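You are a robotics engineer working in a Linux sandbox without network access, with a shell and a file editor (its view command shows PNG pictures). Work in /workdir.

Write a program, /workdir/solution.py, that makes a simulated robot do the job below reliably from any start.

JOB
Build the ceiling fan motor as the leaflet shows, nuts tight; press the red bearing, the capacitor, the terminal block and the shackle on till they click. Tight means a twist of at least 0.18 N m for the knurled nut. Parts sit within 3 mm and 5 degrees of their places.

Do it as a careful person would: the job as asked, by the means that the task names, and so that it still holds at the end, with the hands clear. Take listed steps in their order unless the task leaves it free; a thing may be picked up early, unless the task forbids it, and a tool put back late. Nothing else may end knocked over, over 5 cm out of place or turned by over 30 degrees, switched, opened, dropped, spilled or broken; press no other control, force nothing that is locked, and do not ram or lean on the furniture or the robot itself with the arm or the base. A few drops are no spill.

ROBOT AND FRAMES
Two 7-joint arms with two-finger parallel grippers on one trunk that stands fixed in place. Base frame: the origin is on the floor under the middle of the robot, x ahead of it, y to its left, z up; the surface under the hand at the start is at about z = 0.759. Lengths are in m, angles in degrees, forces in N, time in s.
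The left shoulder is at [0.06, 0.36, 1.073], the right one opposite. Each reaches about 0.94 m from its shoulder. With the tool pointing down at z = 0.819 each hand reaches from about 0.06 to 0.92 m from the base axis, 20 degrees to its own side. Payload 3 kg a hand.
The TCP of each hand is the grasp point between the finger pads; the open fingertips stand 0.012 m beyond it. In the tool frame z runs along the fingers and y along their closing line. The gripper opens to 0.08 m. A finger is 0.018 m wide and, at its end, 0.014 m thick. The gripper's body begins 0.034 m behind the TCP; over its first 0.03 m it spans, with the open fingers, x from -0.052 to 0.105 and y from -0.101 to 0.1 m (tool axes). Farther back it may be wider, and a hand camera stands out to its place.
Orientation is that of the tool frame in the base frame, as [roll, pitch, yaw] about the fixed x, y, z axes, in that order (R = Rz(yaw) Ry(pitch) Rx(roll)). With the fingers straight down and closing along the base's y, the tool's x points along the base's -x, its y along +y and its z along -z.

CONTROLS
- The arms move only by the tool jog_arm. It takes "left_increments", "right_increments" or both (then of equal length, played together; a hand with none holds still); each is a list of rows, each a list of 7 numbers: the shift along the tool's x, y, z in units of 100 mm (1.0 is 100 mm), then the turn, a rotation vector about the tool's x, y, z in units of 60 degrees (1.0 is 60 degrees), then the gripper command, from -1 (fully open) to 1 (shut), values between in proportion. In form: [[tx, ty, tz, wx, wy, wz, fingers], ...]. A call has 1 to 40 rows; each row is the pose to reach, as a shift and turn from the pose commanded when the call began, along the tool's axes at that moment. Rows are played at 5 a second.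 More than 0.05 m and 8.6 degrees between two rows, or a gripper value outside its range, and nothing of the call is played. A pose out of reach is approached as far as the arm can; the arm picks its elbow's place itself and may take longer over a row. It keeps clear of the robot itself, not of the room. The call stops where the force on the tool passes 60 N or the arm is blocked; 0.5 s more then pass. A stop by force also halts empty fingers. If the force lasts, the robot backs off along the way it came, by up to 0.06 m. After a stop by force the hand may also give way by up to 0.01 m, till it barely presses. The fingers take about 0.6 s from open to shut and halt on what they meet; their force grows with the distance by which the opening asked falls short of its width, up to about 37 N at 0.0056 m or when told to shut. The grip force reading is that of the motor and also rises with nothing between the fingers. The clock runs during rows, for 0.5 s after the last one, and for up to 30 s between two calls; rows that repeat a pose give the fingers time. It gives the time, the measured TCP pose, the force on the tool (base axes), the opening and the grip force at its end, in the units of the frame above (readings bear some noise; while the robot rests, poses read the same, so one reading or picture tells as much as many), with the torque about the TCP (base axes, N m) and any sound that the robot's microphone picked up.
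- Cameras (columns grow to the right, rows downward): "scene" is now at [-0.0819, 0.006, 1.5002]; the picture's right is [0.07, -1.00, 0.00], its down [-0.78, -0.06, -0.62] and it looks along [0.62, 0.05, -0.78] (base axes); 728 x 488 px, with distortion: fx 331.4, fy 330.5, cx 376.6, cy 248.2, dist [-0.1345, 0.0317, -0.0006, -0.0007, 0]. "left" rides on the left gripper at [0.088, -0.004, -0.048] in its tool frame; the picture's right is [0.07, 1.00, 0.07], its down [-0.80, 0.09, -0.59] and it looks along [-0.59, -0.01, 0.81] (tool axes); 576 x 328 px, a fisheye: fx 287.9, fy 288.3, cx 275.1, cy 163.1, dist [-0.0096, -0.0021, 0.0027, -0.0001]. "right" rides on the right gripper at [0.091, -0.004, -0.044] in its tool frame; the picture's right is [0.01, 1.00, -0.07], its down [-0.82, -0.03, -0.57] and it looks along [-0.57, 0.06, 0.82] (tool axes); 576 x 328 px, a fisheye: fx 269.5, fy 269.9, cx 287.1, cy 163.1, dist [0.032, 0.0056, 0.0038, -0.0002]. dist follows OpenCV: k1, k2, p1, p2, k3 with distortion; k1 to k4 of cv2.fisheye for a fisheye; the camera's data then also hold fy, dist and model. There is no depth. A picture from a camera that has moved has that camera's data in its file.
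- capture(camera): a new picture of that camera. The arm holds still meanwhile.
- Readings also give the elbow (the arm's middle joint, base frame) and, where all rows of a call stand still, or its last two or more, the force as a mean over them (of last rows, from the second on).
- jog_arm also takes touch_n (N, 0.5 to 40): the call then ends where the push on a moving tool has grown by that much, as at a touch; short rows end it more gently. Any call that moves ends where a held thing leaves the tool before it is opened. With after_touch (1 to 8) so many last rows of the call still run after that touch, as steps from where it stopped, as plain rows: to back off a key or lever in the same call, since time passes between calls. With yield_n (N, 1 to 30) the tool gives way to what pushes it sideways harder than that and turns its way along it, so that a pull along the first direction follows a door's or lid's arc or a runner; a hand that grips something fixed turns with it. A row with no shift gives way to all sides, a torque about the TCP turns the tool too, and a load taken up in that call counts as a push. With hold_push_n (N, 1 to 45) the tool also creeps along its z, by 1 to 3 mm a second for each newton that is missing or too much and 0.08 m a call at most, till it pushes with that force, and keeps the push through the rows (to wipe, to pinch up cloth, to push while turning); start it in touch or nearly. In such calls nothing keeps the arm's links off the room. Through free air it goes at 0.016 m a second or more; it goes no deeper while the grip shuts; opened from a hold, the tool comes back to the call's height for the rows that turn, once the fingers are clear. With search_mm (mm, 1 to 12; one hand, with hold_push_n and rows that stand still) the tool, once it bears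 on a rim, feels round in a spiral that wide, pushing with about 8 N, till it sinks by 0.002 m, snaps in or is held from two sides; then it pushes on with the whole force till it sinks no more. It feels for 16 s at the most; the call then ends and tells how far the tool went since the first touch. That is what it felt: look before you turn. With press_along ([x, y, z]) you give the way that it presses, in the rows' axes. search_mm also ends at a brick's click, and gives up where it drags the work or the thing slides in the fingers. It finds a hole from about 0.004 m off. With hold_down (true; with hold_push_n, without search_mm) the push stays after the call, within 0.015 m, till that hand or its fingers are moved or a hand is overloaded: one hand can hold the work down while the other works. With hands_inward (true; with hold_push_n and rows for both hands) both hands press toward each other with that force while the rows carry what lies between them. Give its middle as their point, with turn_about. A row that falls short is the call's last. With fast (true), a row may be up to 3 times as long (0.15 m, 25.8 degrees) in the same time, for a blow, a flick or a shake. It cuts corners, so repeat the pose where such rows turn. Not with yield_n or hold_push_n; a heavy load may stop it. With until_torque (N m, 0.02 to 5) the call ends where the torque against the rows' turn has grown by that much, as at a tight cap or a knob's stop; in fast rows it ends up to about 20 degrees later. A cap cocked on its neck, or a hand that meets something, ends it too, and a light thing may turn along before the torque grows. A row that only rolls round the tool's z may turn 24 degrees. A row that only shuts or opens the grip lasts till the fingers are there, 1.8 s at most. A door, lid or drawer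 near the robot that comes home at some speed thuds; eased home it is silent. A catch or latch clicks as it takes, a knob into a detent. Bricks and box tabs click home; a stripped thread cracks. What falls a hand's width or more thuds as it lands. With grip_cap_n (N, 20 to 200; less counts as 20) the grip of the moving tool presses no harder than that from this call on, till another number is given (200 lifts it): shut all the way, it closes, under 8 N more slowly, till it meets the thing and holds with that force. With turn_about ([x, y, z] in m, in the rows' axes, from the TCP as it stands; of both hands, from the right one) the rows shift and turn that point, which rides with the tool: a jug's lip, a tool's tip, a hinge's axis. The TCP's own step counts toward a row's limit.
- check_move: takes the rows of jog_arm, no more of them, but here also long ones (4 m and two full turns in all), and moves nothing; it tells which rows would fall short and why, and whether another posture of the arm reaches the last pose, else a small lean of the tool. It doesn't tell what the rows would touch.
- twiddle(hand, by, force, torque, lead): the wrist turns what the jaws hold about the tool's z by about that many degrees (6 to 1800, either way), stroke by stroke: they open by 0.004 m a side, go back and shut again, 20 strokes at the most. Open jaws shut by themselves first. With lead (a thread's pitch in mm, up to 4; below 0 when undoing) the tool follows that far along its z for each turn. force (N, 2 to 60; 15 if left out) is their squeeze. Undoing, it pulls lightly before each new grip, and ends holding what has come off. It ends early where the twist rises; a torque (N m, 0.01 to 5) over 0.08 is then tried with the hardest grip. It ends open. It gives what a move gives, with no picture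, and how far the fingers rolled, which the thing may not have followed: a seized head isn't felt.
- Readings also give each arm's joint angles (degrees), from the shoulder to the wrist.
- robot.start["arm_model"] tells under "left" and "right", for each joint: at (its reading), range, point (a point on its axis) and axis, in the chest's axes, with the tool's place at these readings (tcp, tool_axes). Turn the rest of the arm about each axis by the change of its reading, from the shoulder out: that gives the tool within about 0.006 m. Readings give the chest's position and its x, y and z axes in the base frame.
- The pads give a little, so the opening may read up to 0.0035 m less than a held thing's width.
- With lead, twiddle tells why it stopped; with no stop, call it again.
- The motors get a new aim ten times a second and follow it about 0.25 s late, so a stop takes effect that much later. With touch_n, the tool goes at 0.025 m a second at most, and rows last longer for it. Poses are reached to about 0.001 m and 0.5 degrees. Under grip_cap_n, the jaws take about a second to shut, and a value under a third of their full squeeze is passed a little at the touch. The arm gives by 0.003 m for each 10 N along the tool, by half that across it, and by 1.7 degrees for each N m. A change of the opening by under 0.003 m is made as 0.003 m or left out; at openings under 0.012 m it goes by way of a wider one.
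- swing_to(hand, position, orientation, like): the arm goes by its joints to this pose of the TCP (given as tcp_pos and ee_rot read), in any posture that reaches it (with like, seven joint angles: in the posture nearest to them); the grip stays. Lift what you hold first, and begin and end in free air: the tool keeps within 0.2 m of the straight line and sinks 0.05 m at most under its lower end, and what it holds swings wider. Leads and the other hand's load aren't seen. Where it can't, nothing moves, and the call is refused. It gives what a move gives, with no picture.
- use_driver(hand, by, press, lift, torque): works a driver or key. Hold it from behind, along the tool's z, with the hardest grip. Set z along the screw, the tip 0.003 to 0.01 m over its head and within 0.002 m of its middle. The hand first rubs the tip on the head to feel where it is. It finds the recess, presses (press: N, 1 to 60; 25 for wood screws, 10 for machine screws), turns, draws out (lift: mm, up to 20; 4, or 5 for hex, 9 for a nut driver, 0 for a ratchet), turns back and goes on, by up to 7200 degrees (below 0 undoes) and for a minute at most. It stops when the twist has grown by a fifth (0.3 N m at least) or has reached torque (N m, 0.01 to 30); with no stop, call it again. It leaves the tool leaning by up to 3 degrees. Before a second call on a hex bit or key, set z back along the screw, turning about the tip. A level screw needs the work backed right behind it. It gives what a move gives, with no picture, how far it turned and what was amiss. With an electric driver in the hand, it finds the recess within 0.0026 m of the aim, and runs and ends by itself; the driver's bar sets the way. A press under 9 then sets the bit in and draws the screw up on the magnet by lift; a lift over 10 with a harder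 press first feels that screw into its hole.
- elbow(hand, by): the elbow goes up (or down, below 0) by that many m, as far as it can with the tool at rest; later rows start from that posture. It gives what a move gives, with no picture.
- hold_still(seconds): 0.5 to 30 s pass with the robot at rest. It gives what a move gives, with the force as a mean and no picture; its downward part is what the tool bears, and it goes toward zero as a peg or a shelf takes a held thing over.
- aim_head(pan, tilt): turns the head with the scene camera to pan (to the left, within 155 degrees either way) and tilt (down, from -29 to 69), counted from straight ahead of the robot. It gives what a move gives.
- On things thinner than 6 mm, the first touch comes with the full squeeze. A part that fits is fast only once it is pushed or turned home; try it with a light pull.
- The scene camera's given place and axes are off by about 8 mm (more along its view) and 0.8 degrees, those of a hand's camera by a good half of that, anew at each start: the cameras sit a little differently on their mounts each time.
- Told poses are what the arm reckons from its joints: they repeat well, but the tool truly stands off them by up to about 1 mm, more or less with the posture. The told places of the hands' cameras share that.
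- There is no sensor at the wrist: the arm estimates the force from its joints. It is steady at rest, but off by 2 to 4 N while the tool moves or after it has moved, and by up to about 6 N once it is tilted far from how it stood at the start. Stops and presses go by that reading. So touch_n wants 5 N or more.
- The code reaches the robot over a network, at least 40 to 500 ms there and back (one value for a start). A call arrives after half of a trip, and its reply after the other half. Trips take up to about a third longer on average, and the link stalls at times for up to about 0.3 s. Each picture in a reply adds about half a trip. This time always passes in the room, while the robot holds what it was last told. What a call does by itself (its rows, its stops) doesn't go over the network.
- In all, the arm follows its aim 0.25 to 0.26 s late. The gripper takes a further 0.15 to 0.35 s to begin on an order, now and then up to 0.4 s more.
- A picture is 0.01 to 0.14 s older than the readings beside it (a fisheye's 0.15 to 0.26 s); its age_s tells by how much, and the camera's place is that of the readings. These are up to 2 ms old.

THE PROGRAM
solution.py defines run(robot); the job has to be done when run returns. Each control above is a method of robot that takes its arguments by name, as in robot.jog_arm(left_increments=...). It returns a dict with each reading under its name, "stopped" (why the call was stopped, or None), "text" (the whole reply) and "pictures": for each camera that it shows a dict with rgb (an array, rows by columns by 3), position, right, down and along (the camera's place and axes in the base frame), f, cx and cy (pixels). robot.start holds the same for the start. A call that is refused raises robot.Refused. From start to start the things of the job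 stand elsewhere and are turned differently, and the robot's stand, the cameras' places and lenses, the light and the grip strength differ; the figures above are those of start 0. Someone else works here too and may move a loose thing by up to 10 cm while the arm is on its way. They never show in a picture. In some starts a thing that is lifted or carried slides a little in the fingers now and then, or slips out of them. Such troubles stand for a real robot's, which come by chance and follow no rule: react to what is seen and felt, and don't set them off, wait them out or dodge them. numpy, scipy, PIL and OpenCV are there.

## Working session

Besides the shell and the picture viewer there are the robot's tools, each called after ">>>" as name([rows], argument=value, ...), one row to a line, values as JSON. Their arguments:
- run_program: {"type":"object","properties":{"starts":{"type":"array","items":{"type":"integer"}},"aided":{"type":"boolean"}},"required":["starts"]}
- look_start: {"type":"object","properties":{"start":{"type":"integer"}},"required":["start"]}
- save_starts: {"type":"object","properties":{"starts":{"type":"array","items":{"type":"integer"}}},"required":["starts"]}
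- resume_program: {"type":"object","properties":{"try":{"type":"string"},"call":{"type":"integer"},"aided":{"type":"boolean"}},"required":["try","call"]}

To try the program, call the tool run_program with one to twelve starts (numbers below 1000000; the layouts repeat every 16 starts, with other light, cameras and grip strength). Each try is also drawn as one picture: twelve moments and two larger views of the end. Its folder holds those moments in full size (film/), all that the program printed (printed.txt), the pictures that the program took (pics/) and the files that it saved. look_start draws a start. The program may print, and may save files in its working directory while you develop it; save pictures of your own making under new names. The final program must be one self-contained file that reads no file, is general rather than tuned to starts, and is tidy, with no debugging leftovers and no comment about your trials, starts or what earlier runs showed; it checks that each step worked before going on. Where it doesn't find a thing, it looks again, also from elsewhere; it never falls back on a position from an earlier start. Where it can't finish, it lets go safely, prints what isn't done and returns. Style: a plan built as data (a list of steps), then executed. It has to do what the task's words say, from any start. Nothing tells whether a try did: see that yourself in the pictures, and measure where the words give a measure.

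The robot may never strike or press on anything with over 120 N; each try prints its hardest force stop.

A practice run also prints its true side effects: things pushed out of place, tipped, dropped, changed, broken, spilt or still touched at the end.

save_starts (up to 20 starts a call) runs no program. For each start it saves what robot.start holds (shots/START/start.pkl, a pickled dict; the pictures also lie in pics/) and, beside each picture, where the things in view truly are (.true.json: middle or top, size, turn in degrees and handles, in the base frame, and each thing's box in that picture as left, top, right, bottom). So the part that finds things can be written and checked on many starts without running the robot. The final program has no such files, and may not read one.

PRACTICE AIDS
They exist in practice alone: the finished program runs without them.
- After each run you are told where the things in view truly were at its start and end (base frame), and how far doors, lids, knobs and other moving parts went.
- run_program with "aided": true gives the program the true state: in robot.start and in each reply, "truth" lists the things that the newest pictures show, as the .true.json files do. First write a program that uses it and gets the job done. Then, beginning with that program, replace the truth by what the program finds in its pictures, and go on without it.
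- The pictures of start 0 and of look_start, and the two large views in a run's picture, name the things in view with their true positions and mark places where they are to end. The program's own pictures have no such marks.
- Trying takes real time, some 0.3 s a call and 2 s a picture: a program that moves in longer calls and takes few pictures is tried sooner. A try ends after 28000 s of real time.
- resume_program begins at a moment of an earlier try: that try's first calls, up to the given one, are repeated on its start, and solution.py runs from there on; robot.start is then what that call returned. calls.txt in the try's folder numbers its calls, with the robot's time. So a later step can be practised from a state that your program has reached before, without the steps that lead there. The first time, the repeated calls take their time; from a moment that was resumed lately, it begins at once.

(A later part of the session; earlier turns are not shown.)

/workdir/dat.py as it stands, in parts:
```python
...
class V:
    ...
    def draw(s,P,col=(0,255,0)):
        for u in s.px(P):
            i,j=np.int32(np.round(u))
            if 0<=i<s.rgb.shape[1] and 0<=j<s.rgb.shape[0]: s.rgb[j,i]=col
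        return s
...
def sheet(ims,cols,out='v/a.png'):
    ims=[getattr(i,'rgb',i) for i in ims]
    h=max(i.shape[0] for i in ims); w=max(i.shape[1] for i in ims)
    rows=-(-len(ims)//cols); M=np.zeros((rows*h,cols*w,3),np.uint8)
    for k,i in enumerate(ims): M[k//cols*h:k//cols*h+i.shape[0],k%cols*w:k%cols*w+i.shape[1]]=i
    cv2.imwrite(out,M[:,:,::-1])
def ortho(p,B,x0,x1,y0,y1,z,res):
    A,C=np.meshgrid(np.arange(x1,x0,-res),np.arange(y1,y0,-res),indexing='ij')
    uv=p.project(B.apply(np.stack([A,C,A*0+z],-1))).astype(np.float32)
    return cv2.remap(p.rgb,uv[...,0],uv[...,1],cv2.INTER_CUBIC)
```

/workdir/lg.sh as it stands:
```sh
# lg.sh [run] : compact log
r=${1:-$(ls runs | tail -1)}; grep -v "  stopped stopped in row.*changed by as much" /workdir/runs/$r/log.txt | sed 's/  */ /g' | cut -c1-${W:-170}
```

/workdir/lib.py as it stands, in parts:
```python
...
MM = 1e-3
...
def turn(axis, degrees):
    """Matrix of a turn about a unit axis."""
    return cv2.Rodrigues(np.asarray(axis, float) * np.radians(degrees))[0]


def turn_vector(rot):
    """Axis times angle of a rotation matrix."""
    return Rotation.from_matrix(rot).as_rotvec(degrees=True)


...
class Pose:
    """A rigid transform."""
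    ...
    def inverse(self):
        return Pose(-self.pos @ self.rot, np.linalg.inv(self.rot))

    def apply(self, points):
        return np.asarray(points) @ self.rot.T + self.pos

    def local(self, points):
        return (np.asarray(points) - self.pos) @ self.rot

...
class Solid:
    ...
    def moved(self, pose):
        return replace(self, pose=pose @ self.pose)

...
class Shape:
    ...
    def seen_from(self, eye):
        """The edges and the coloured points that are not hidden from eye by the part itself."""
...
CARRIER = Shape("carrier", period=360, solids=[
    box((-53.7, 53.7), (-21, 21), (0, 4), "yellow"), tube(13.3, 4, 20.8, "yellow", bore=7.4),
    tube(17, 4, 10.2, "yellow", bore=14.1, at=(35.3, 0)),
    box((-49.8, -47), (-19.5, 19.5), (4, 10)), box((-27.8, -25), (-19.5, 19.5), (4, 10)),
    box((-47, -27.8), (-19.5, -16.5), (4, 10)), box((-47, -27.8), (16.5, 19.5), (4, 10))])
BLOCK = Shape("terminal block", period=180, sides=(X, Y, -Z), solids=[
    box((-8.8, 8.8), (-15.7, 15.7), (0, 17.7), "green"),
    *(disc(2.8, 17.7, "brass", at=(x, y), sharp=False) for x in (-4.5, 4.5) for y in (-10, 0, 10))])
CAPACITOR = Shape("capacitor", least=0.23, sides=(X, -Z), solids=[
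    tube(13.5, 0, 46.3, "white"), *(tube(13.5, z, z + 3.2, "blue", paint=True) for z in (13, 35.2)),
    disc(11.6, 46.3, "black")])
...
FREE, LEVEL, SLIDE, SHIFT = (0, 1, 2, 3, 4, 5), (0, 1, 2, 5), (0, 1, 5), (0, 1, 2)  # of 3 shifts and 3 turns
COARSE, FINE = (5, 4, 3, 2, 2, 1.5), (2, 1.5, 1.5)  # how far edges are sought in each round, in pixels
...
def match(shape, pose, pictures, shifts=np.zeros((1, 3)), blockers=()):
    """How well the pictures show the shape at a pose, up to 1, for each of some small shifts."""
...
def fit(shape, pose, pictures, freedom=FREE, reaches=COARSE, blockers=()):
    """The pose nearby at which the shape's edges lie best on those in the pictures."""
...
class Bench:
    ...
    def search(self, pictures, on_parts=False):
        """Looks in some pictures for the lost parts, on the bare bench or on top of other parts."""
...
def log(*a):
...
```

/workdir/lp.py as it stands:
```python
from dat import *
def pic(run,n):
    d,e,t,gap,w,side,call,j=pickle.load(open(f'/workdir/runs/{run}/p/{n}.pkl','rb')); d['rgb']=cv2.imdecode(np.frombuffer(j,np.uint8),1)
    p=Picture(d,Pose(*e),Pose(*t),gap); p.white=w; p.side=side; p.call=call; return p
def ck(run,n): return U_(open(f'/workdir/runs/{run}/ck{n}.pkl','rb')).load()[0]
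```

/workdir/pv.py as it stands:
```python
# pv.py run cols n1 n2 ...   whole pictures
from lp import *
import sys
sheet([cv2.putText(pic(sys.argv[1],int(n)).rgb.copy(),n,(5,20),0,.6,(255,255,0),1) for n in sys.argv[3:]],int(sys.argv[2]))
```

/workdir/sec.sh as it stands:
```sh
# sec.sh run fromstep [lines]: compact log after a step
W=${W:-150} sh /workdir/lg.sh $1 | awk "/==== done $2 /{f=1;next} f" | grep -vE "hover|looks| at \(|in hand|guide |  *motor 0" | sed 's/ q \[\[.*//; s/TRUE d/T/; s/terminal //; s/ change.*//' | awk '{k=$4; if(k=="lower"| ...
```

View /workdir/v/a.png

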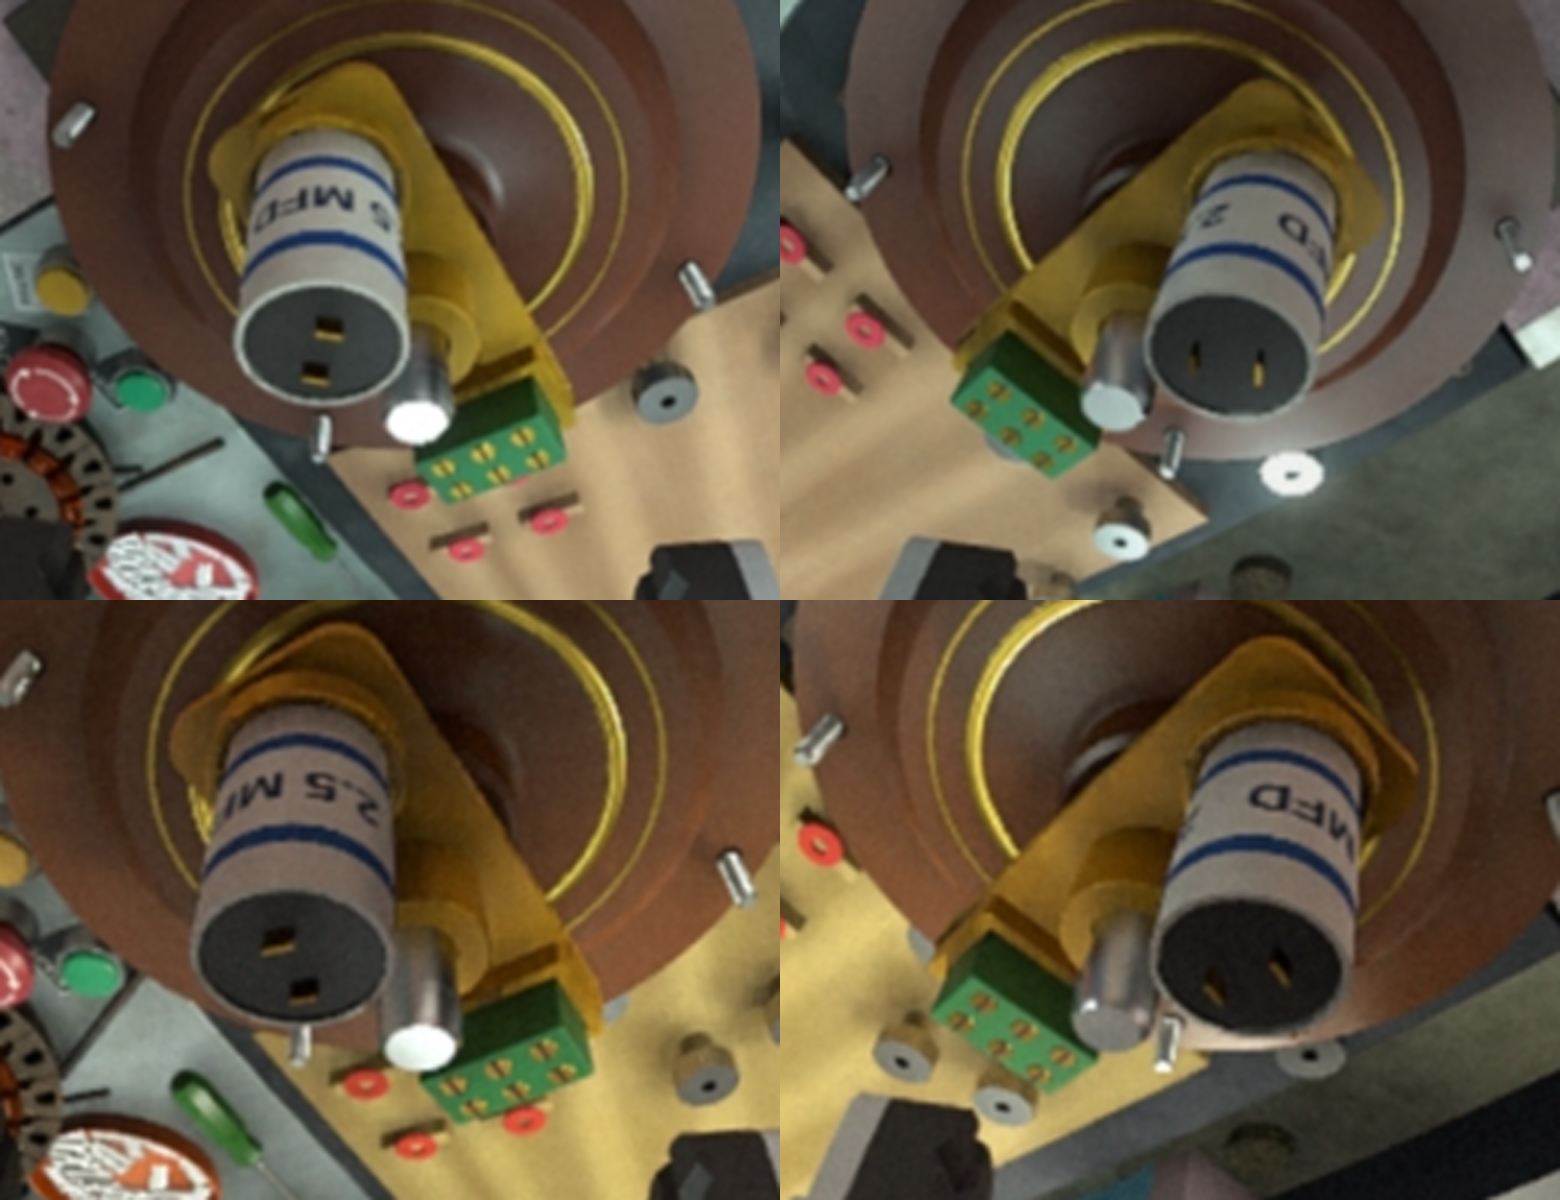

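```bash
cd /workdir; cat > t30.py <<'E'
from lp import *
ims=[]
for r,ns,c,yaw in (('037_start11',(127,128),19,-93.5),('037_start4',(122,123),20,-86),('037_start4',(126,127),21,-91)):
    b=ck(r,c).bench; P=[pic(r,n) for n in ns]
    H=b.housing.pose
    car=Pose(H.pos+54*MM*Z,turn(Z,yaw)); cap=car@Pose((.0353,0,.004)); blk=car@Pose((-.0374,0,.004))
    f=fit(CAPACITOR,cap,P,FREE,(8,6)+COARSE); g=fit(CAPACITOR,cap,P,SHIFT,(8,6)+COARSE); e=cap.inverse()@f
    print((e.pos/MM).round(1),turn_vector(e.rot).round(1),match(CAPACITOR,f,P),((cap.inverse()@g).pos/MM).round(1),match(CAPACITOR,g,P))
    e=blk.inverse()@fit(BLOCK,blk,P,FREE); print('  blk',(e.pos/MM).round(1),turn_vector(e.rot).round(1))
    e=car.inverse()@fit(CARRIER,car,P,FREE,blockers=[s.moved(cap) for s in CAPACITOR.body]); print('  car',(e.pos/MM).round(1),turn_vector(e.rot).round(1))
    for p in P:
        v=V(p,car.apply(np.array([0.01,0,.015])),.062,520,1.4)
        for sh,po,col in((CARRIER,car,(0,255,255)),(CAPACITOR,cap,(0,255,0)),(BLOCK,blk,(255,0,255))): v.draw(po.apply(sh.seen_from(po.local(p.pose.pos))[0][:,:3]),col)
        ims.append(v)
sheet(ims[::2]+ims[1::2],3)
E
python t30.py
```

```text
[0.9 0.  2.6] [-0.4 -5.3 -0.6] [0.54437186] [-2.   0.   1.3] [0.34984854]
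  blk [-0.4  0.5  0.9] [ 1.1  0.2 -0.2]
  car [ 0.3 -0.   0.6] [-0.3 -0.3 -0. ]
[ 1.5 -0.2  1.3] [ -0.6  -2.7 -11.4] [0.52749551] [-0.4  0.3  1.1] [0.47170387]
  blk [-0.7  0.   0.8] [0.7 1.4 0.4]
  car [ 0.9 -0.   0.5] [-0.4  0.4 -0. ]
[ 1.9 -0.1  1.6] [-0.6 -2.7  3.6] [0.43327931] [-0.   0.2  1.8] [0.38287108]
  blk [ 0.1 -0.4  1. ] [ 0.8 -0.2  0.9]
  car [ 0.8 -0.3  0.2] [0.3 0.3 0.3]
```

View /workdir/v/a.png

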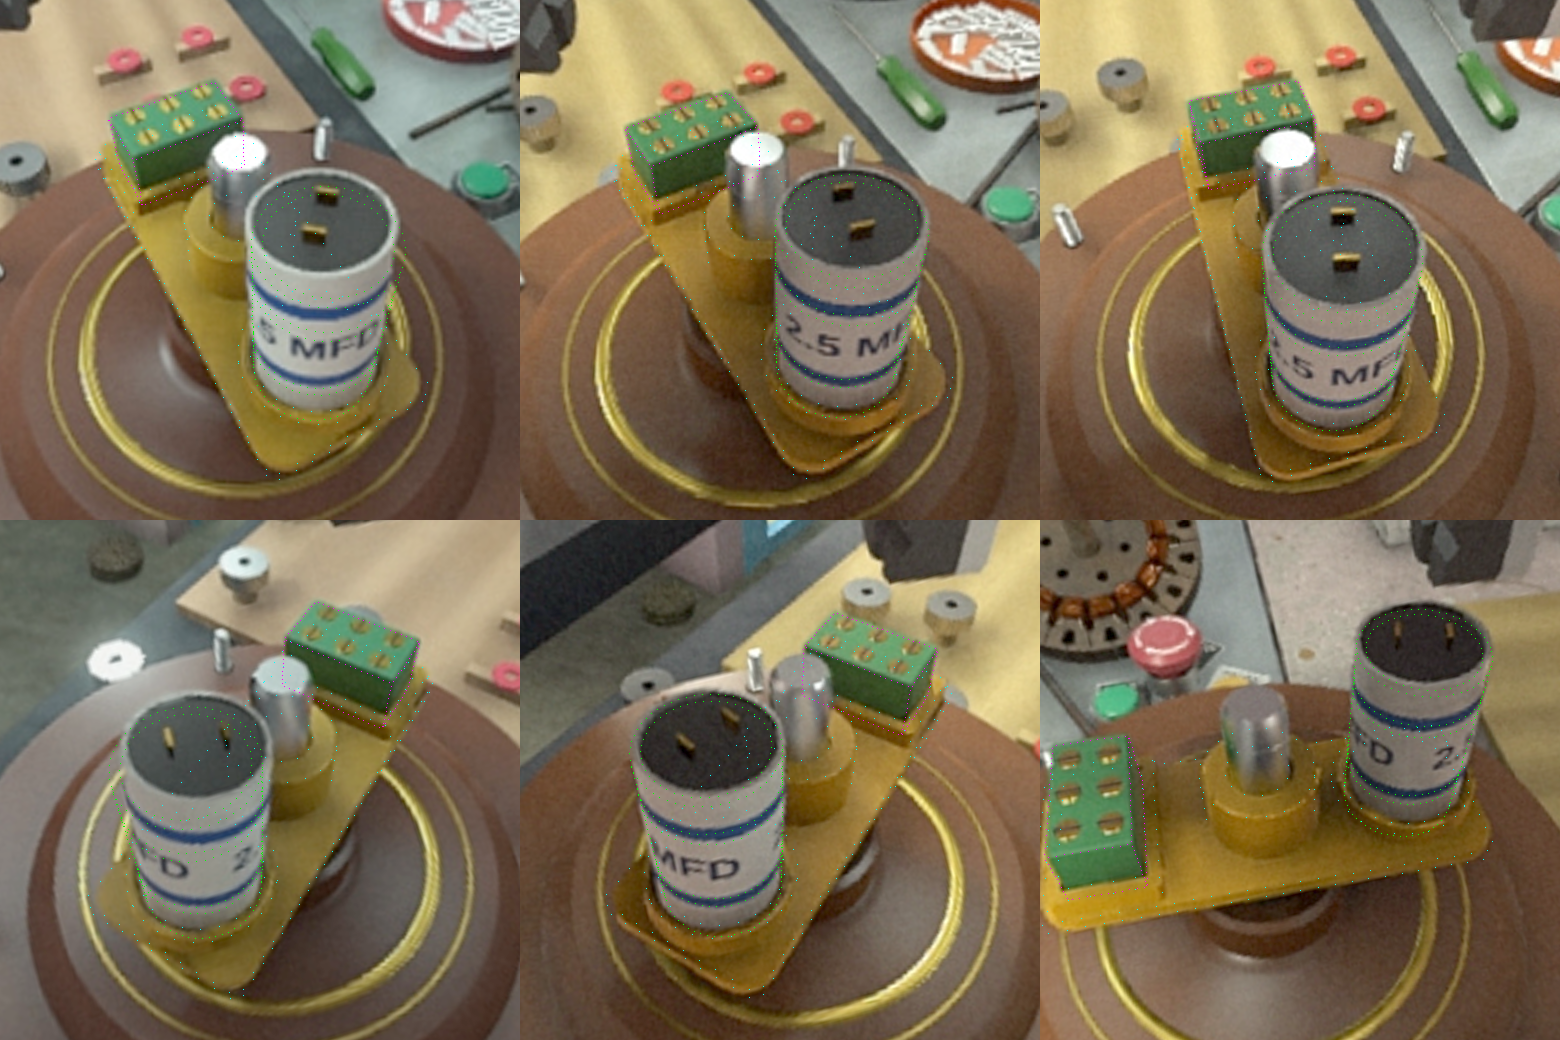

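```bash
cd /workdir; for s in 3 5 8 10 6 15; do echo "== $s"; awk '/==== done 19 /{f=1} f' runs/037_start$s/log.txt | grep -E "  at |TROUBLE|press |~" | head -22 | awk '{ $1="";$2="";$3=""; printf "%s;", $0}' | sed 's/   at //g; s/TROUBLE.*//' | cut -c1-420; echo; grep -B4 "done 19" runs/037_start$s/log.txt | grep carrier | tail -1 | cut -c1-130; done
```

```text
== 3
   ==== done 19 press on the terminal block q [[46, 12, -3, 124, 0, 45, 80], [-13, -12, -1, 143, 0, 49, -13]];(0.8 -0.1 9.0);(-0.8 -0.3 8.8);(0.4 0.9 9.7);(-0.1 -0.3 8.7);(0.7 -0.7 7.8);(0.9 -0.2 8.5);(-0.1 0.4 9.3);(1.2 1.0 9.8);(0.1 -0.6 7.7);(-0.4 0.4 8.8);(-1.0 0.6 9.4);(-1.2 -0.0 8.9);(0.6 1.0 9.5);(2.1 -0.3 9.4);(0.3 -1.3 8.1);(-0.8 -1.1 7.5);(-0.6 1.1 8.0);(2.5 1.3 9.2);(1.2 -1.1 7.6);(-2.1 -0.3 7.8);   

 598  946 p125   carrier 0.52 (-0.3 -0.7 -0.1) yaw -0.12 lean 1.50 TRUE d[-0.3, -1.4, 0.8] yaw -87.0 tilt 0 z [0.857, 0.878]
== 5
   ==== done 19 press on the terminal block q [[32, 20, 3, 115, -1, 45, -84], [0, 7, -3, 121, 1, 52, -3]];(0.4 -0.0 7.7);(0.2 -0.3 7.5);(-0.8 0.0 7.4);(0.2 0.7 7.3);(0.7 0.4 7.5);(0.9 -1.3 6.4);(-1.3 -0.6 6.8);(0.9 -0.0 6.7);(0.2 -0.7 6.3);(-0.3 0.6 6.8);(1.2 0.2 6.5);(0.5 0.4 6.3);(-0.7 0.4 6.6);(-0.7 1.4 6.8);(0.4 -1.2 5.7);(0.6 0.0 5.9);(1.1 1.7 6.5);(-1.3 -0.0 6.2);(1.4 -0.5 6.0);(-0.2 -1.2 5.7);   

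 498  749 p108   carrier 0.42 (0.3 0.5 0.3) yaw 8.31 lean -3.00 TRUE d[0.1, -0.2, 1.0] yaw -82.0 tilt 3 z [0.853, 0.881]
== 8
   ==== done 19 press on the terminal block q [[5, -8, 0, 138, 0, 50, 5], [32, -3, 3, 144, 1, 39, 54]];(-0.0 0.5 7.9);(-0.2 -0.0 7.9);(1.0 -0.3 7.2);(-1.1 0.3 7.9);(0.7 0.5 8.1);(0.2 1.1 8.4);(-0.2 -0.3 6.9);(-1.1 -0.2 7.1);(0.4 -1.3 7.2);(1.3 -0.1 7.0);(-0.6 -0.6 6.9);(-0.3 0.9 8.3);(0.5 0.6 8.3);(-1.3 0.5 7.7);(0.8 -0.8 7.0);(0.8 1.2 8.4);(-0.2 1.4 8.8);(-0.4 -0.6 7.0);(-2.1 -0.5 7.2);(1.6 0.7 7.8);   

 568  896 p123   carrier 0.45 (-0.7 -0.1 0.9) yaw 1.57 lean 1.50 TRUE d[0.2, -1.2, -0.6] yaw -89.0 tilt 0 z [0.858, 0.88]
== 10
   ==== done 19 press on the terminal block q [[53, 15, 0, 119, 0, 46, 67], [-26, -21, 0, 149, 0, 52, -26]];(0.2 0.3 6.7);(-0.0 -0.0 5.7);(-0.4 0.2 5.8);(0.8 -0.1 6.0);(0.4 0.4 6.4);(-0.1 -0.4 5.8);(-0.1 0.2 6.7);(-0.7 0.2 6.4);(0.3 0.8 6.9);(0.8 0.5 6.9);(1.1 -0.7 5.8);(-0.6 0.6 6.6);(-1.0 -0.3 6.1);(0.6 -1.4 5.6);(-1.6 -0.2 5.7);(1.5 -0.1 6.6);(1.2 0.3 6.9);(0.5 1.5 7.4);(-1.0 -0.5 6.4);(-1.5 0.0 6.2);   

 650  973 p139   carrier 0.44 (0.1 0.4 0.4) yaw -1.96 lean -1.50 TRUE d[0.2, 0.1, -0.2] yaw -86.0 tilt 3 z [0.871, 0.898]
== 6
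   ==== done 19 press on the terminal block q [[50, 11, 1, 126, 0, 44, -95], [-16, -21, -1, 151, 0, 50, -17]];(0.7 -0.3 7.8);(-1.4 -0.3 7.7);(0.5 0.9 8.9);(-0.5 -0.7 5.8);(0.3 -0.6 5.3);(0.2 -0.1 5.2);(0.5 0.0 5.0);(1.3 0.3 5.1);(0.2 0.2 5.1);(0.1 -0.2 4.7);   press 2.10 2.98;   press 4.70 2.78;   press 7.00 2.68;   press 11.30 2.78;   press 14.00 2.58;   press 15.90 2.58;   press 19.70 1.98;   press 22.50 1.98;   pr

 554  809 p124   carrier 0.50 (-0.0 -0.8 -0.1) yaw -1.12 lean 1.50 TRUE d[-0.4, -0.8, 1.0] yaw -85.0 tilt 0 z [0.862, 0.883]
== 15
   ==== done 19 press on the terminal block q [[46, 14, 0, 121, 0, 45, -101], [-14, -14, 0, 144, 0, 51, -14]];(0.5 -0.2 7.3);(-0.3 -0.0 6.8);(-0.1 1.0 6.1);(0.1 -0.5 5.3);(0.2 -0.3 5.1);(1.0 -0.2 5.3);(0.1 -0.6 4.6);   press 10.00 2.84;   press 12.80 2.34;   press 14.90 1.84;   press 17.60 1.74;   press 21.50 1.54;   ~ ['heard: snap'];   press 23.70 1.34 heard: snap;   

 635 1043 p137   carrier 0.50 (0.3 -0.5 -0.1) yaw 1.17 lean 1.50 TRUE d[0.4, 0.1, 1.3] yaw -81.0 tilt 0 z [0.868, 0.889]
```

```bash
cd /workdir; cat > t31.py <<'E'
from lp import *
import re
ims=[]
for s in (3,5,8,10,4,11):
    r='037_start%d'%s; L=open(f'runs/{r}/log.txt').read()
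    m=re.search(r'p(\d+) examine carrier \S+ \((.*?)\) tilt (\S+) yaw (\S+)',L); n=int(m[1]); P=[pic(r,k) for k in (n-1,n,n+1)]
    car=Pose(np.array(m[2].split(),float)*MM-CARRIER.middle,turn(Z,float(m[4])))
    car=fit(CARRIER,car,P[:2],LEVEL,FINE)
    for p in P[:2]:
        im=ortho(p,car,.012,.060,-.024,.024,.0102,.000125)
        for rad in (14.1,17):
            for a in np.arange(0,6.28,.2): im[int((60-35.3-rad*np.cos(a))*8),int((24-rad*np.sin(a))*8)]=(0,255,255)
        ims.append(im)
sheet(ims,4)
E
python t31.py
```

```text
(no output)
```

View /workdir/v/a.png

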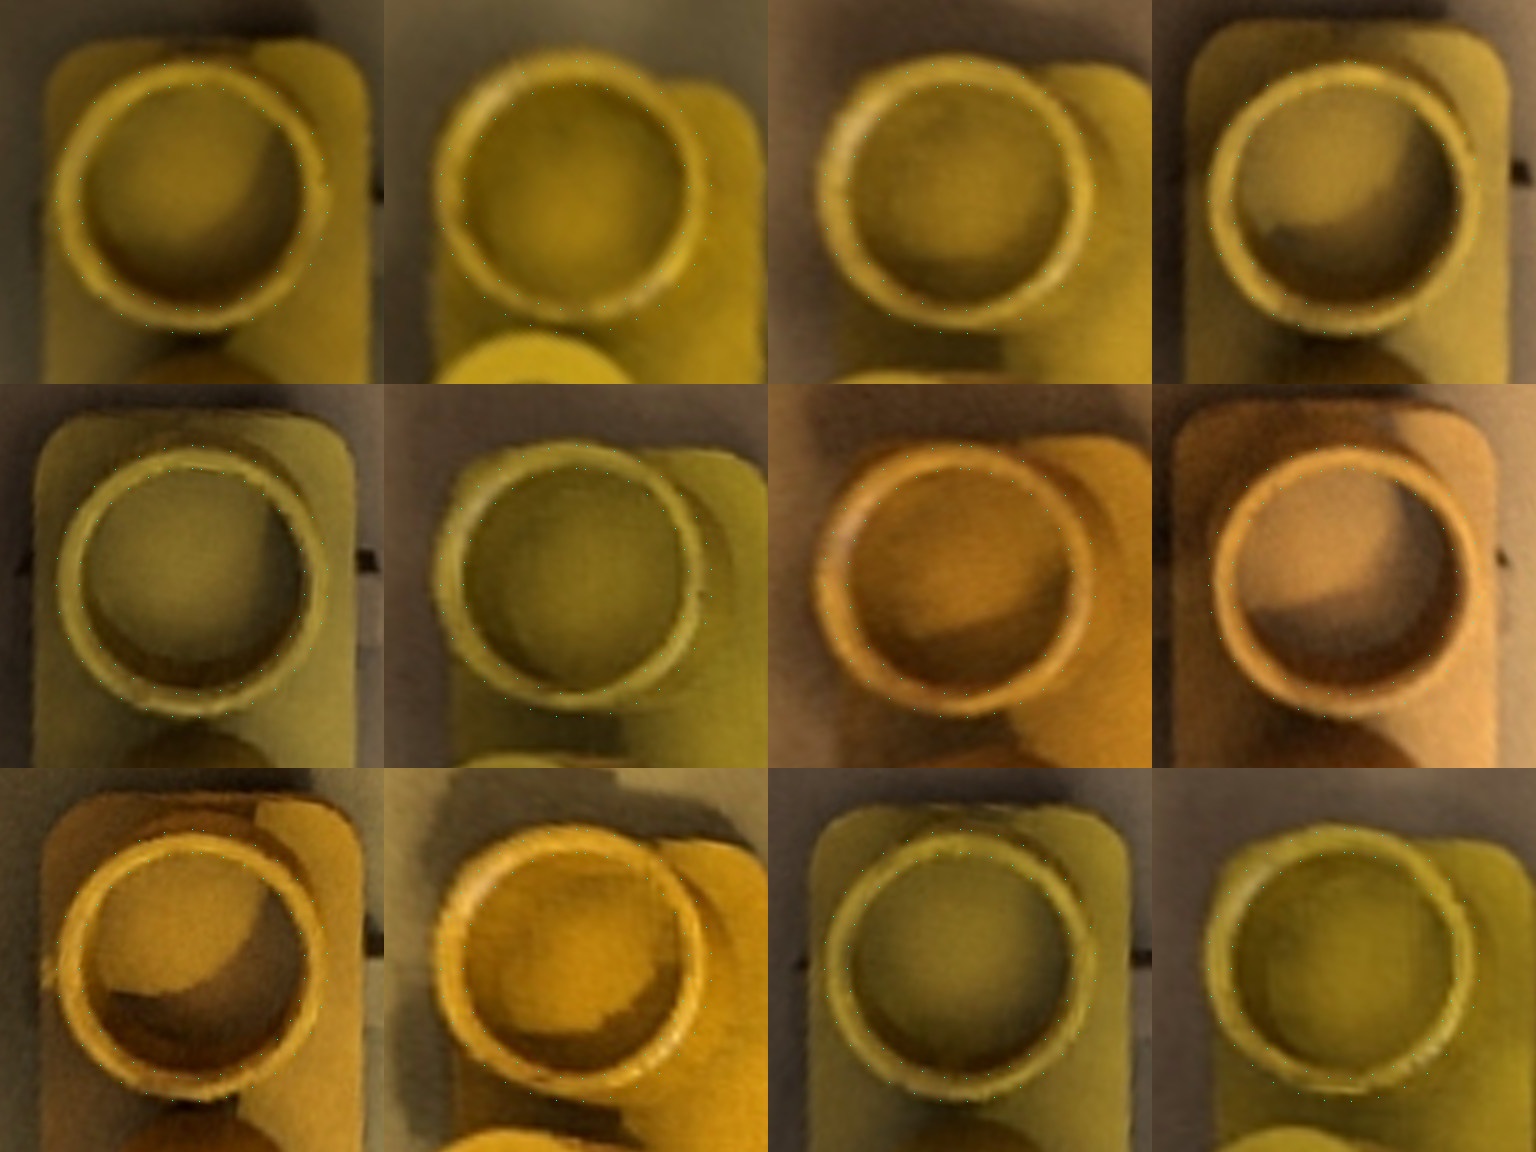

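```bash
cd /workdir; for s in 3 8; do echo "== $s"; awk '/==== done 19 /{f=1;next} f' runs/037_start$s/log.txt | grep -v "  at " | head -16 | cut -c1-135; done; grep -h "END" runs/037_start{3,8}/log.txt; ls runs/037_start3 runs/037_start3/film
```

```text
== 3
 604  956 p127 examine capacitor 0.67 (414.1 -355.5 775.9) tilt 90.00 yaw 79.33 change (0.1 1.8 1.6)
 604  956 p127 plan capacitor right cost 2.80 pitch 105.00 open 44.00 yaws -10.67 -10.67 tilts 15.00 15.00 rise 0.00
 607  966 p128 hover 0.62 (-0.1 0.2 0.0) 0.23 (-0.5 0.2 0.0)
 610  972 p128 gripped True 25.50 27.00 (0.3 0.7 0.0)
 611  972 p129 looks (0.7 0.5 0.3)
 615  979 p129   stopped stopped in row 10 (right hand): the force on the tool changed by as much as was asked; the commanded pose now 
 615  979 p129 lower 7 (-0.6 -0.7 3.6) F (1.3 1.2 1.2) heard: snap
 625  992 p131 examine capacitor 0.56 (492.2 -260.3 774.4) tilt 90.00 yaw -100.65 change (-0.1 -0.1 -1.5)
 625  992 p131 plan capacitor right cost 18.33 pitch 45.00 open 44.00 yaws -190.65 -300.00 tilts 45.00 45.00 rise 0.40
 628 1000 p132 hover 0.67 (0.3 -0.4 0.0) -0.43 (0.1 -0.1 0.0)
 631 1006 p132 gripped True 25.80 27.00 (-0.1 -0.0 -0.0)
 632 1006 p133 looks (0.3 0.3 -0.3)
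 636 1017 p133   stopped stopped in row 10 (right hand): the force on the tool changed by as much as was asked; the commanded pose now 
 636 1017 p133 lower 7 (0.4 -0.2 3.4) F (1.6 1.8 0.6) heard: snap
 647 1033 p135 examine capacitor 0.55 (502.5 -255.2 786.4) tilt 0.00 yaw 7.37 change (0.4 -0.2 0.9)
 647 1033 p135 plan capacitor right cost 1.01 pitch 0.00 open 44.00 yaws -296.85 -297.04 tilts 0.00 0.00 rise 0.00
== 8
 576  911 p125 examine capacitor 0.54 (323.0 -367.0 775.7) tilt 90.00 yaw -114.27 change (0.5 2.3 -0.0)
 576  911 p125 plan capacitor right cost 20.22 pitch 60.00 open 44.00 yaws -204.27 -295.00 tilts 30.00 60.00 rise 0.00
 579  915 p126 hover 0.26 (0.0 0.1 0.0) -0.08 (-0.3 0.9 0.0)
 582  921 p126 gripped True 25.80 27.00 (0.1 0.0 1.5)
 583  921 p127 looks (1.4 0.1 -0.8)
 587  931 p127   stopped stopped in row 11 (right hand): the force on the tool changed by as much as was asked; the commanded pose now 
 587  931 p127 lower 7 (-0.1 0.1 3.6) F (1.2 4.1 1.2) 
 598  946 p129 examine capacitor 0.67 (497.7 -248.3 786.9) tilt 0.00 yaw 5.24 change (-0.1 0.8 -0.1)
 598  946 p129 plan capacitor right cost 1.82 pitch 0.00 open 44.00 yaws -300.50 -298.75 tilts 0.00 0.00 rise 0.00
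 604  955 p131 motor 0.41 0.19 (437.6 62.1 804.2) -0.14
 604  955 p131   carrier 0.49 (-0.4 -1.0 -0.1) yaw 0.95 lean 1.50 TRUE d[0.8, -0.1, 0.4] yaw -89.0 tilt 0 z [0.858, 0.88]
 607  959 p132 hover 0.53 (-0.1 -0.0 0.0) 2.63 (-0.2 0.0 0.0)
 610  966 p132 gripped True 26.60 27.00 (0.7 0.3 -0.0)
 611  966 p133 looks (0.9 0.2 -0.4)
 615  972 p134 in hand 0.60 (0.0 0.0 0.0) 0.00 0.52
 624  984 p134   stopped stopped in row 4 (right hand): the force on the tool changed by as much as was asked; the commanded pose now l
 867 1384 p152 END [('lower housing', [462.8, 4.2, 815.2])]
 831 1317 p148 END [('lower housing', [437.4, 62.5, 816.5])]
runs/037_start3:
calls.txt
ck1.pkl
ck10.pkl
ck11.pkl
ck12.pkl
ck13.pkl
ck14.pkl
ck15.pkl
ck16.pkl
ck17.pkl
ck18.pkl
ck19.pkl
ck2.pkl
ck3.pkl
ck4.pkl
ck5.pkl
ck6.pkl
ck7.pkl
ck8.pkl
ck9.pkl
film
film.png
log.txt
p
pics
printed.txt
solution.py

runs/037_start3/film:
00_0s.png
01_35s.png
02_89s.png
03_127s.png
04_215s.png
05_334s.png
06_466s.png
07_716s.png
08_848s.png
09_999s.png
10_1233s.png
11_1384s.png
```

```bash
cd /workdir; awk '/==== done 19 /{f=1;next} f' runs/037_start8/log.txt | grep -E "  at |lower|TROUBLE|carrier" | awk '$4=="lower"{F=$10" "$11" "$12} $4=="at"{printf "%s %s %s F%s; ", $5,$6,$7,F} $4=="carrier"{print ""; print}' | cut -c1-760 | head -8; grep "in hand" runs/037_start3/log.txt | tail -3; sed -n 623,628p runs/037_start8/calls.txt | cut -c1-250; python pv.py 037_start8 2 130 131 133 134; python -c "
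import cv2; a=cv2.imread('v/a.png'); cv2.imwrite('v/a.png',cv2.resize(a,None,fx=1.3,fy=1.3,interpolation=cv2.INTER_CUBIC))"
```

```text
 604  955 p131   carrier 0.49 (-0.4 -1.0 -0.1) yaw 0.95 lean 1.50 TRUE d[0.8, -0.1, 0.4] yaw -89.0 tilt 0 z [0.858, 0.88]
(-0.0 0.5 7.9) F(-1.9 -0.4 0.6); (-0.2 -0.0 7.9) F(-1.9 0.9 0.6); (1.0 -0.3 7.2) F(-1.7 0.4 -0.7); (-1.1 0.3 7.9) F(-0.7 0.7 0.5); (0.7 0.5 8.1) F(-0.9 1.6 -0.2); (0.2 1.1 8.4) F(-1.2 0.0 0.7); (-0.2 -0.3 6.9) F(0.2 0.3 0.5); (-1.1 -0.2 7.1) F(-2.2 1.0 -0.7); (0.4 -1.3 7.2) F(-1.7 1.5 1.3); (1.3 -0.1 7.0) F(-1.5 -0.1 0.1); (-0.6 -0.6 6.9) F(-0.8 1.0 0.4); (-0.3 0.9 8.3) F(-2.1 -0.1 -0.2); (0.5 0.6 8.3) F(-0.4 0.0 -0.6); (-1.3 0.5 7.7) F(-0.4 0.0 0.0); (0.8 -0.8 7.0) F(-1.8 2.0 0.4); (0.8 1.2 8.4) F(-1.1 -0.5 -0.2); (-0.2 1.4 8.8) F(-0.2 -0.3 -1.0); (-0.4 -0.6 7.0) F(-1.3 1.4 0.9); (-2.1 -0.5 7.2) F(-1.2 1.1 0.3); (1.6 0.7 7.8) F(-2.4 0.3 -0.1); 
 684 1081 p138   carrier 0.48 (-0.9 -0.5 -0.1) yaw 3.27 lean 1.50 TRUE d[0.3, 0.4, 0.4] yaw -87.0 tilt 0 z [0.858, 0.88]
(0.4 -0.0 8.8) F(0.1 1.0 -0.5); (-0.4 -0.6 8.3) F(-3.6 0.8 0.3); (-0.6 0.5 9.2) F(-1.0 1.4 -0.6); (0.4 0.2 8.9) F(-1.3 1.2 -0.5); (0.6 -0.0 8.6) F(-0.8 0.5 0.3); (0.0 -0.7 8.3) F(-1.7 1.5 1.1); (0.4 0.6 9.3) F(-0.4 -0.1 -0.6); (1.4 0.7 9.3) F(-2.2 -0.8 -0.3); (-1.0 0.3 9.1) F(-0.7 -0.1 0.1); (0.6 -1.1 8.4) F(-0.5 2.4 2.1); (1.1 -0.1 8.9) F(-1.2 0.2 0.9); (0.6 0.6 9.2) F(-1.5 -0.2 1.6); (-1.6 -0.4 8.9) F(-1.6 2.7 1.6); (-0.6 -1.1 8.5) F(-1.2 0.4 0.7); (-0.9 0.5 9.8) F(-1.1 0.8 -0.3); (0.9 2.1 10.7) F(-1.2 0.4 1.8); (-0.5 -1.9 8.7) F(-0.1 1.2 1.6); (-0.0 1.0 9.5) F(-0.8 0.0 2.3); (-1.7 0.7 9.6) F(-0.9 -0.9 0.5); (1.4 -0.8 9.2) F(-1.4 1.6 0.7); 
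 761 1203 p145   carrier 0.50 (-0.4 0.0 -0.1) yaw 2.28 lean 1.50 TRUE d[0.0, 0.5, 0.4] yaw -88.0 tilt 0 z [0.858, 0.88]
(0.8 -0.4 6.7) F(-1.7 1.5 0.5); (-0.4 -0.1 6.8) F(0.5 0.8 -0.2); (0.1 0.5 7.4) F(-1.5 0.9 0.2); (-0.2 -0.3 6.5) F(-1.7 0.5 0.1); (0.8 -0.7 6.4) F(-1.6 1.5 0.4); (1.1 -0.0 6.8) F(-1.1 2.8 -0.3); (1.4 0.4 7.5) F(-0.4 1.0 0.7); (-1.2 -0.3 6.7) F(-1.0 1.2 2.1); (0.2 -0.7 5.8) F(-1.2 1.5 0.2); (-0.8 0.4 6.9) F(-1.4 0.3 0.4); (0.1 2.4 8.5) F(0.0 1.4 1.4); (-0.0 0.6 7.5) F(-0.6 0.9 0.9); (1.7 -0.4 7.0) F(-1.4 0.0 2.1); (-0.7 -0.3 6.3) F(-2.7 1.9 1.4); (0.6 -2.2 5.7) F(-1.4 2.0 0.8); (-0.4 -1.9 6.2) F(-1.7 2.9 3.1); (0.8 0.5 7.1) F(-0.5 0.6 0.4); (-1.2 0.3 7.0) F(0.6 0.8 1.4); (-0.5 2.6 8.6) F(-1.1 0.0 2.9); (1.2 -0.0 6.7) F(-1.3 1.0 0.0); 
 658 1052 p138 in hand 0.57 (0.0 0.0 0.0) 0.00 0.50
 732 1170 p145 in hand 0.56 (0.0 0.0 0.0) 0.00 0.49
 805 1287 p152 in hand 0.47 (0.0 0.0 0.0) 0.00 0.41
623 982.8 s jog_arm
624 984.4 s jog_arm
625 985.9 s jog_arm
626 987.7 s jog_arm
627 989.2 s jog_arm
628 990.9 s jog_arm
```

View /workdir/v/a.png

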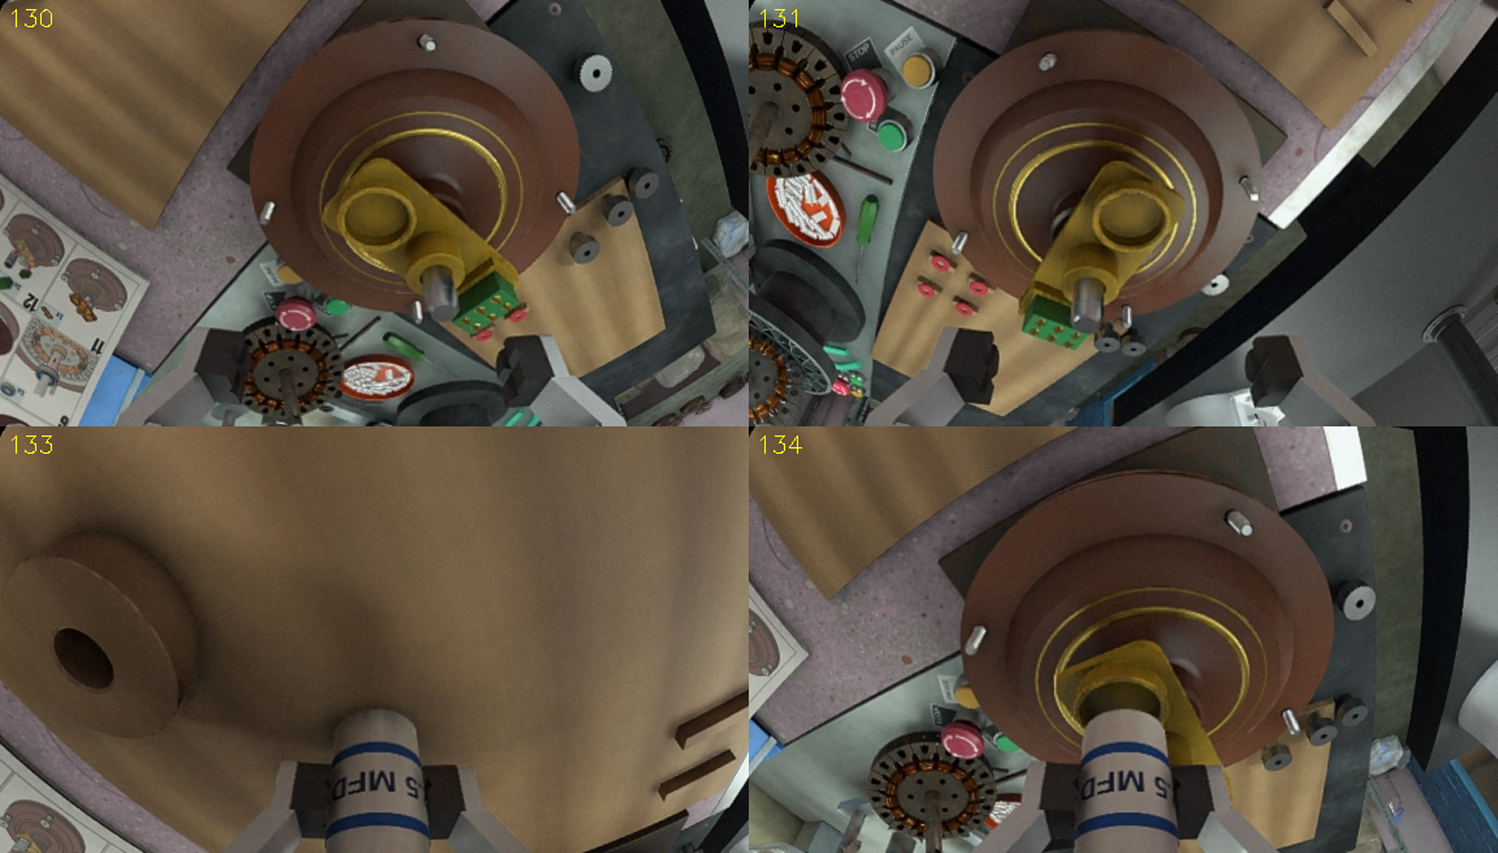

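```bash
cd /workdir
W=130 sh sec.sh 037_start7 5 32; echo; W=130 sh sec.sh 037_start9 5 14
```

```text
 287 445 p67 examine blue bearing 0.74 (434.9 -269.5 763.9) tilt 0.00 yaw -2.00
 287 445 p67 plan blue bearing right cost 3.94 pitch 15.00 open 52.00 yaws -312.21 -312.70 tilts 15.00 15.00 rise 32.05
 294 457 p68 gripped True 33.10 35.00 (0.3 -0.3 0.3)
 303 472 p70 lower 20 (0.8 0.1 42.3) F (-1.8 -0.7 0.0) 
 314 488 p72 inspect 0.49 0.50 (-0.3 0.2 74.0) tilt 0.83 yaw -0.21 T[0.1, -0.4, 0.1] yaw -93.0 tilt 0 z [0.893, 0.903]
 320 500 p72 press 1.30 73.56 
 321 501 p72 press 11.70 73.46 
 322 503 p72 press 19.30 72.86 
  ...7  326 509 p72 press 56.10 70.46 
 335 524 p74 inspect 0.09 0.11 (-0.2 1.3 73.6) tilt 5.35 yaw 0.20 T[-0.4, -1.4, -1.5] yaw -93.0 tilt 13 z [0.885, 0.906]
 335 524 p74 TROUBLE slide on the blue bearing the blue bearing is not home ['attempt', 'do']
 341 533 p76 inspect 0.05 0.04 (-3.1 3.0 76.0) tilt 2.75 yaw -0.18 T[3.3, -2.9, -3.9] yaw -93.0 tilt 13 z [0.885, 0.906]
 396 608 p93 TROUBLE slide on the blue bearing the blue bearing is not to be seen ['attempt', 'do', 'fetch', 'examine', 'seek']
 402 620 p95 inspect 0.11 0.21 (2.7 0.6 70.8) tilt 8.60 yaw -1.01 T[-3.2, -0.7, 1.3] yaw -93.0 tilt 13 z [0.885, 0.906]
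 458 696 p112 TROUBLE slide on the blue bearing the blue bearing is not to be seen ['attempt', 'do', 'fetch', 'examine', 'seek']
 466 710 p112 END [('lower housing', [450.2, -49.5, 813.2])]

 277 406 p67 examine blue bearing 0.76 (477.8 -227.6 780.9) tilt 0.00 yaw 5.48
 277 406 p67 plan blue bearing right cost 6.69 pitch 15.00 open 52.00 yaws -315.74 -315.99 tilts 15.00 15.00 rise 32.10
 283 417 p68 gripped True 33.30 35.00 (-0.4 0.0 0.5)
 293 432 p70 lower 20 (1.2 1.0 42.0) F (0.9 2.6 -1.5) 
 303 446 p72 inspect 0.35 0.36 (-0.4 0.4 73.9) tilt 0.59 yaw -0.26 T[0.5, -0.9, 0.2] yaw -97.0 tilt 0 z [0.91, 0.92]
 309 458 p72 press -0.60 74.19 
 310 459 p72 press 9.80 74.09 
 311 460 p72 press 18.70 74.09 
  ...7  315 466 p72 press 51.90 71.59 
 324 481 p74 inspect 0.07 0.07 (1.4 2.3 75.0) tilt 1.90 yaw -0.10 T[-1.5, -2.8, -2.9] yaw -96.0 tilt 13 z [0.903, 0.924]
 324 481 p74 TROUBLE slide on the blue bearing the blue bearing is not home ['attempt', 'do']
 330 489 p76 inspect 0.04 0.04 (-1.6 2.7 75.2) tilt 2.22 yaw -0.23 T[1.4, -3.6, -3.1] yaw -96.0 tilt 13 z [0.903, 0.924]
 340 506 p79 found nut (379.3 48.3 779.8) tilt 0.00 [0.11, 0.09, 0.11, 0.22, 0.56]
 384 557 p93 TROUBLE slide on the blue bearing the blue bearing is not to be seen ['attempt', 'do', 'fetch', 'examine', 'seek']
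```

```bash
cd /workdir; for s in 1 2 3 4 5 6 8 10 11 15; do echo -n "$s: "; awk '/==== done 5 /{f=1;next} /==== done 6 /{f=0} f' runs/037_start$s/log.txt | awk '$4=="lower"{printf "L%s,%s,%s ", $6,$7,$8} $4=="press"{printf "%.0f@%.0f ", $5,$6} $4=="inspect"{printf "I%s(%s t%s T%s ", $5,$9,$11,$21} $4=="TROUBLE"{printf "!! "} $4=="plan"{printf "p%s ",$11}' | cut -c1-700; echo; done
```

```text
1: p0.00 L(0.8,0.7,8.9) I0.44(40.8) t0.76 T1 -1@40 8@40 15@38 14@35 15@30 15@26 16@23 15@18 15@15 13@10 14@7 15@5 13@3 14@2 14@0 16@-1 I0.50(0.6) t1.32 T0 

2: p0.00 L(0.3,0.8,3.5) I0.56(34.8) t0.81 T0 8@1 10@0 14@0 16@-0 I0.60(0.1) t0.46 T0 

3: p15.00 L(0.8,1.0,41.9) I0.57(73.6) t0.62 T1 0@74 11@74 20@73 25@72 35@72 45@71 55@71 I0.22(71.6) t4.90 T12 !! 2@72 12@72 22@72 31@71 40@72 35@66 40@64 42@59 40@55 41@51 40@47 42@44 41@40 41@35 41@32 40@27 42@23 41@19 42@14 42@11 43@8 41@4 42@3 42@1 I0.53(2.5) t5.40 T5 !! 13@1 18@1 22@1 24@1 30@1 32@1 32@1 I0.58(0.4) t1.43 T2 

4: p15.00 L(1.1,0.6,5.6) I0.46(37.0) t2.39 T1 10@2 12@1 14@1 19@0 I0.58(0.6) t0.49 T0 

5: p0.00 L(0.1,0.4,4.5) I0.45(36.1) t0.75 T1 9@1 12@1 14@1 20@1 22@1 25@1 29@1 I0.53(0.2) t1.32 T0 

6: p15.00 L(0.4,0.7,5.5) I0.51(36.9) t1.09 T1 11@2 13@0 16@0 I0.63(0.5) t0.90 T0 

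8: p0.00 L(0.5,-1.0,5.8) I0.54(38.2) t1.03 T0 12@2 14@1 17@1 I0.60(1.2) t1.62 T0 

10: p0.00 L(1.6,-1.6,6.2) I0.36(39.1) t6.53 T5 !! p0.00 L(0.6,-1.0,6.3) I0.46(38.2) t1.37 T1 -1@38 7@36 14@35 16@31 12@27 14@23 14@19 15@14 15@11 16@7 15@4 15@3 14@2 17@1 I0.66(1.7) t1.89 T1 

11: p0.00 !! p0.00 L(0.6,0.9,3.4) I0.57(35.3) t1.45 T1 8@1 8@0 12@0 14@0 18@-0 I0.56(0.3) t1.64 T0 

15: p0.00 L(0.6,0.3,42.1) I0.40(73.5) t1.69 T1 -0@74 9@74 18@74 23@71 33@71 44@71 53@71 I0.05(72.8) t4.50 T14 !! I0.03(74.0) t4.53 T14 !! I0.25(71.3) t3.49 T14 3@72 11@72 21@72 31@71 41@71 31@64 38@63 37@58 38@55 38@50 39@47 39@43 38@38 38@34 38@30 39@27 39@22 40@18 38@14 41@10 40@7 41@5 38@3 41@2 43@2 44@1 I0.53(1.2) t3.15 T3 
```

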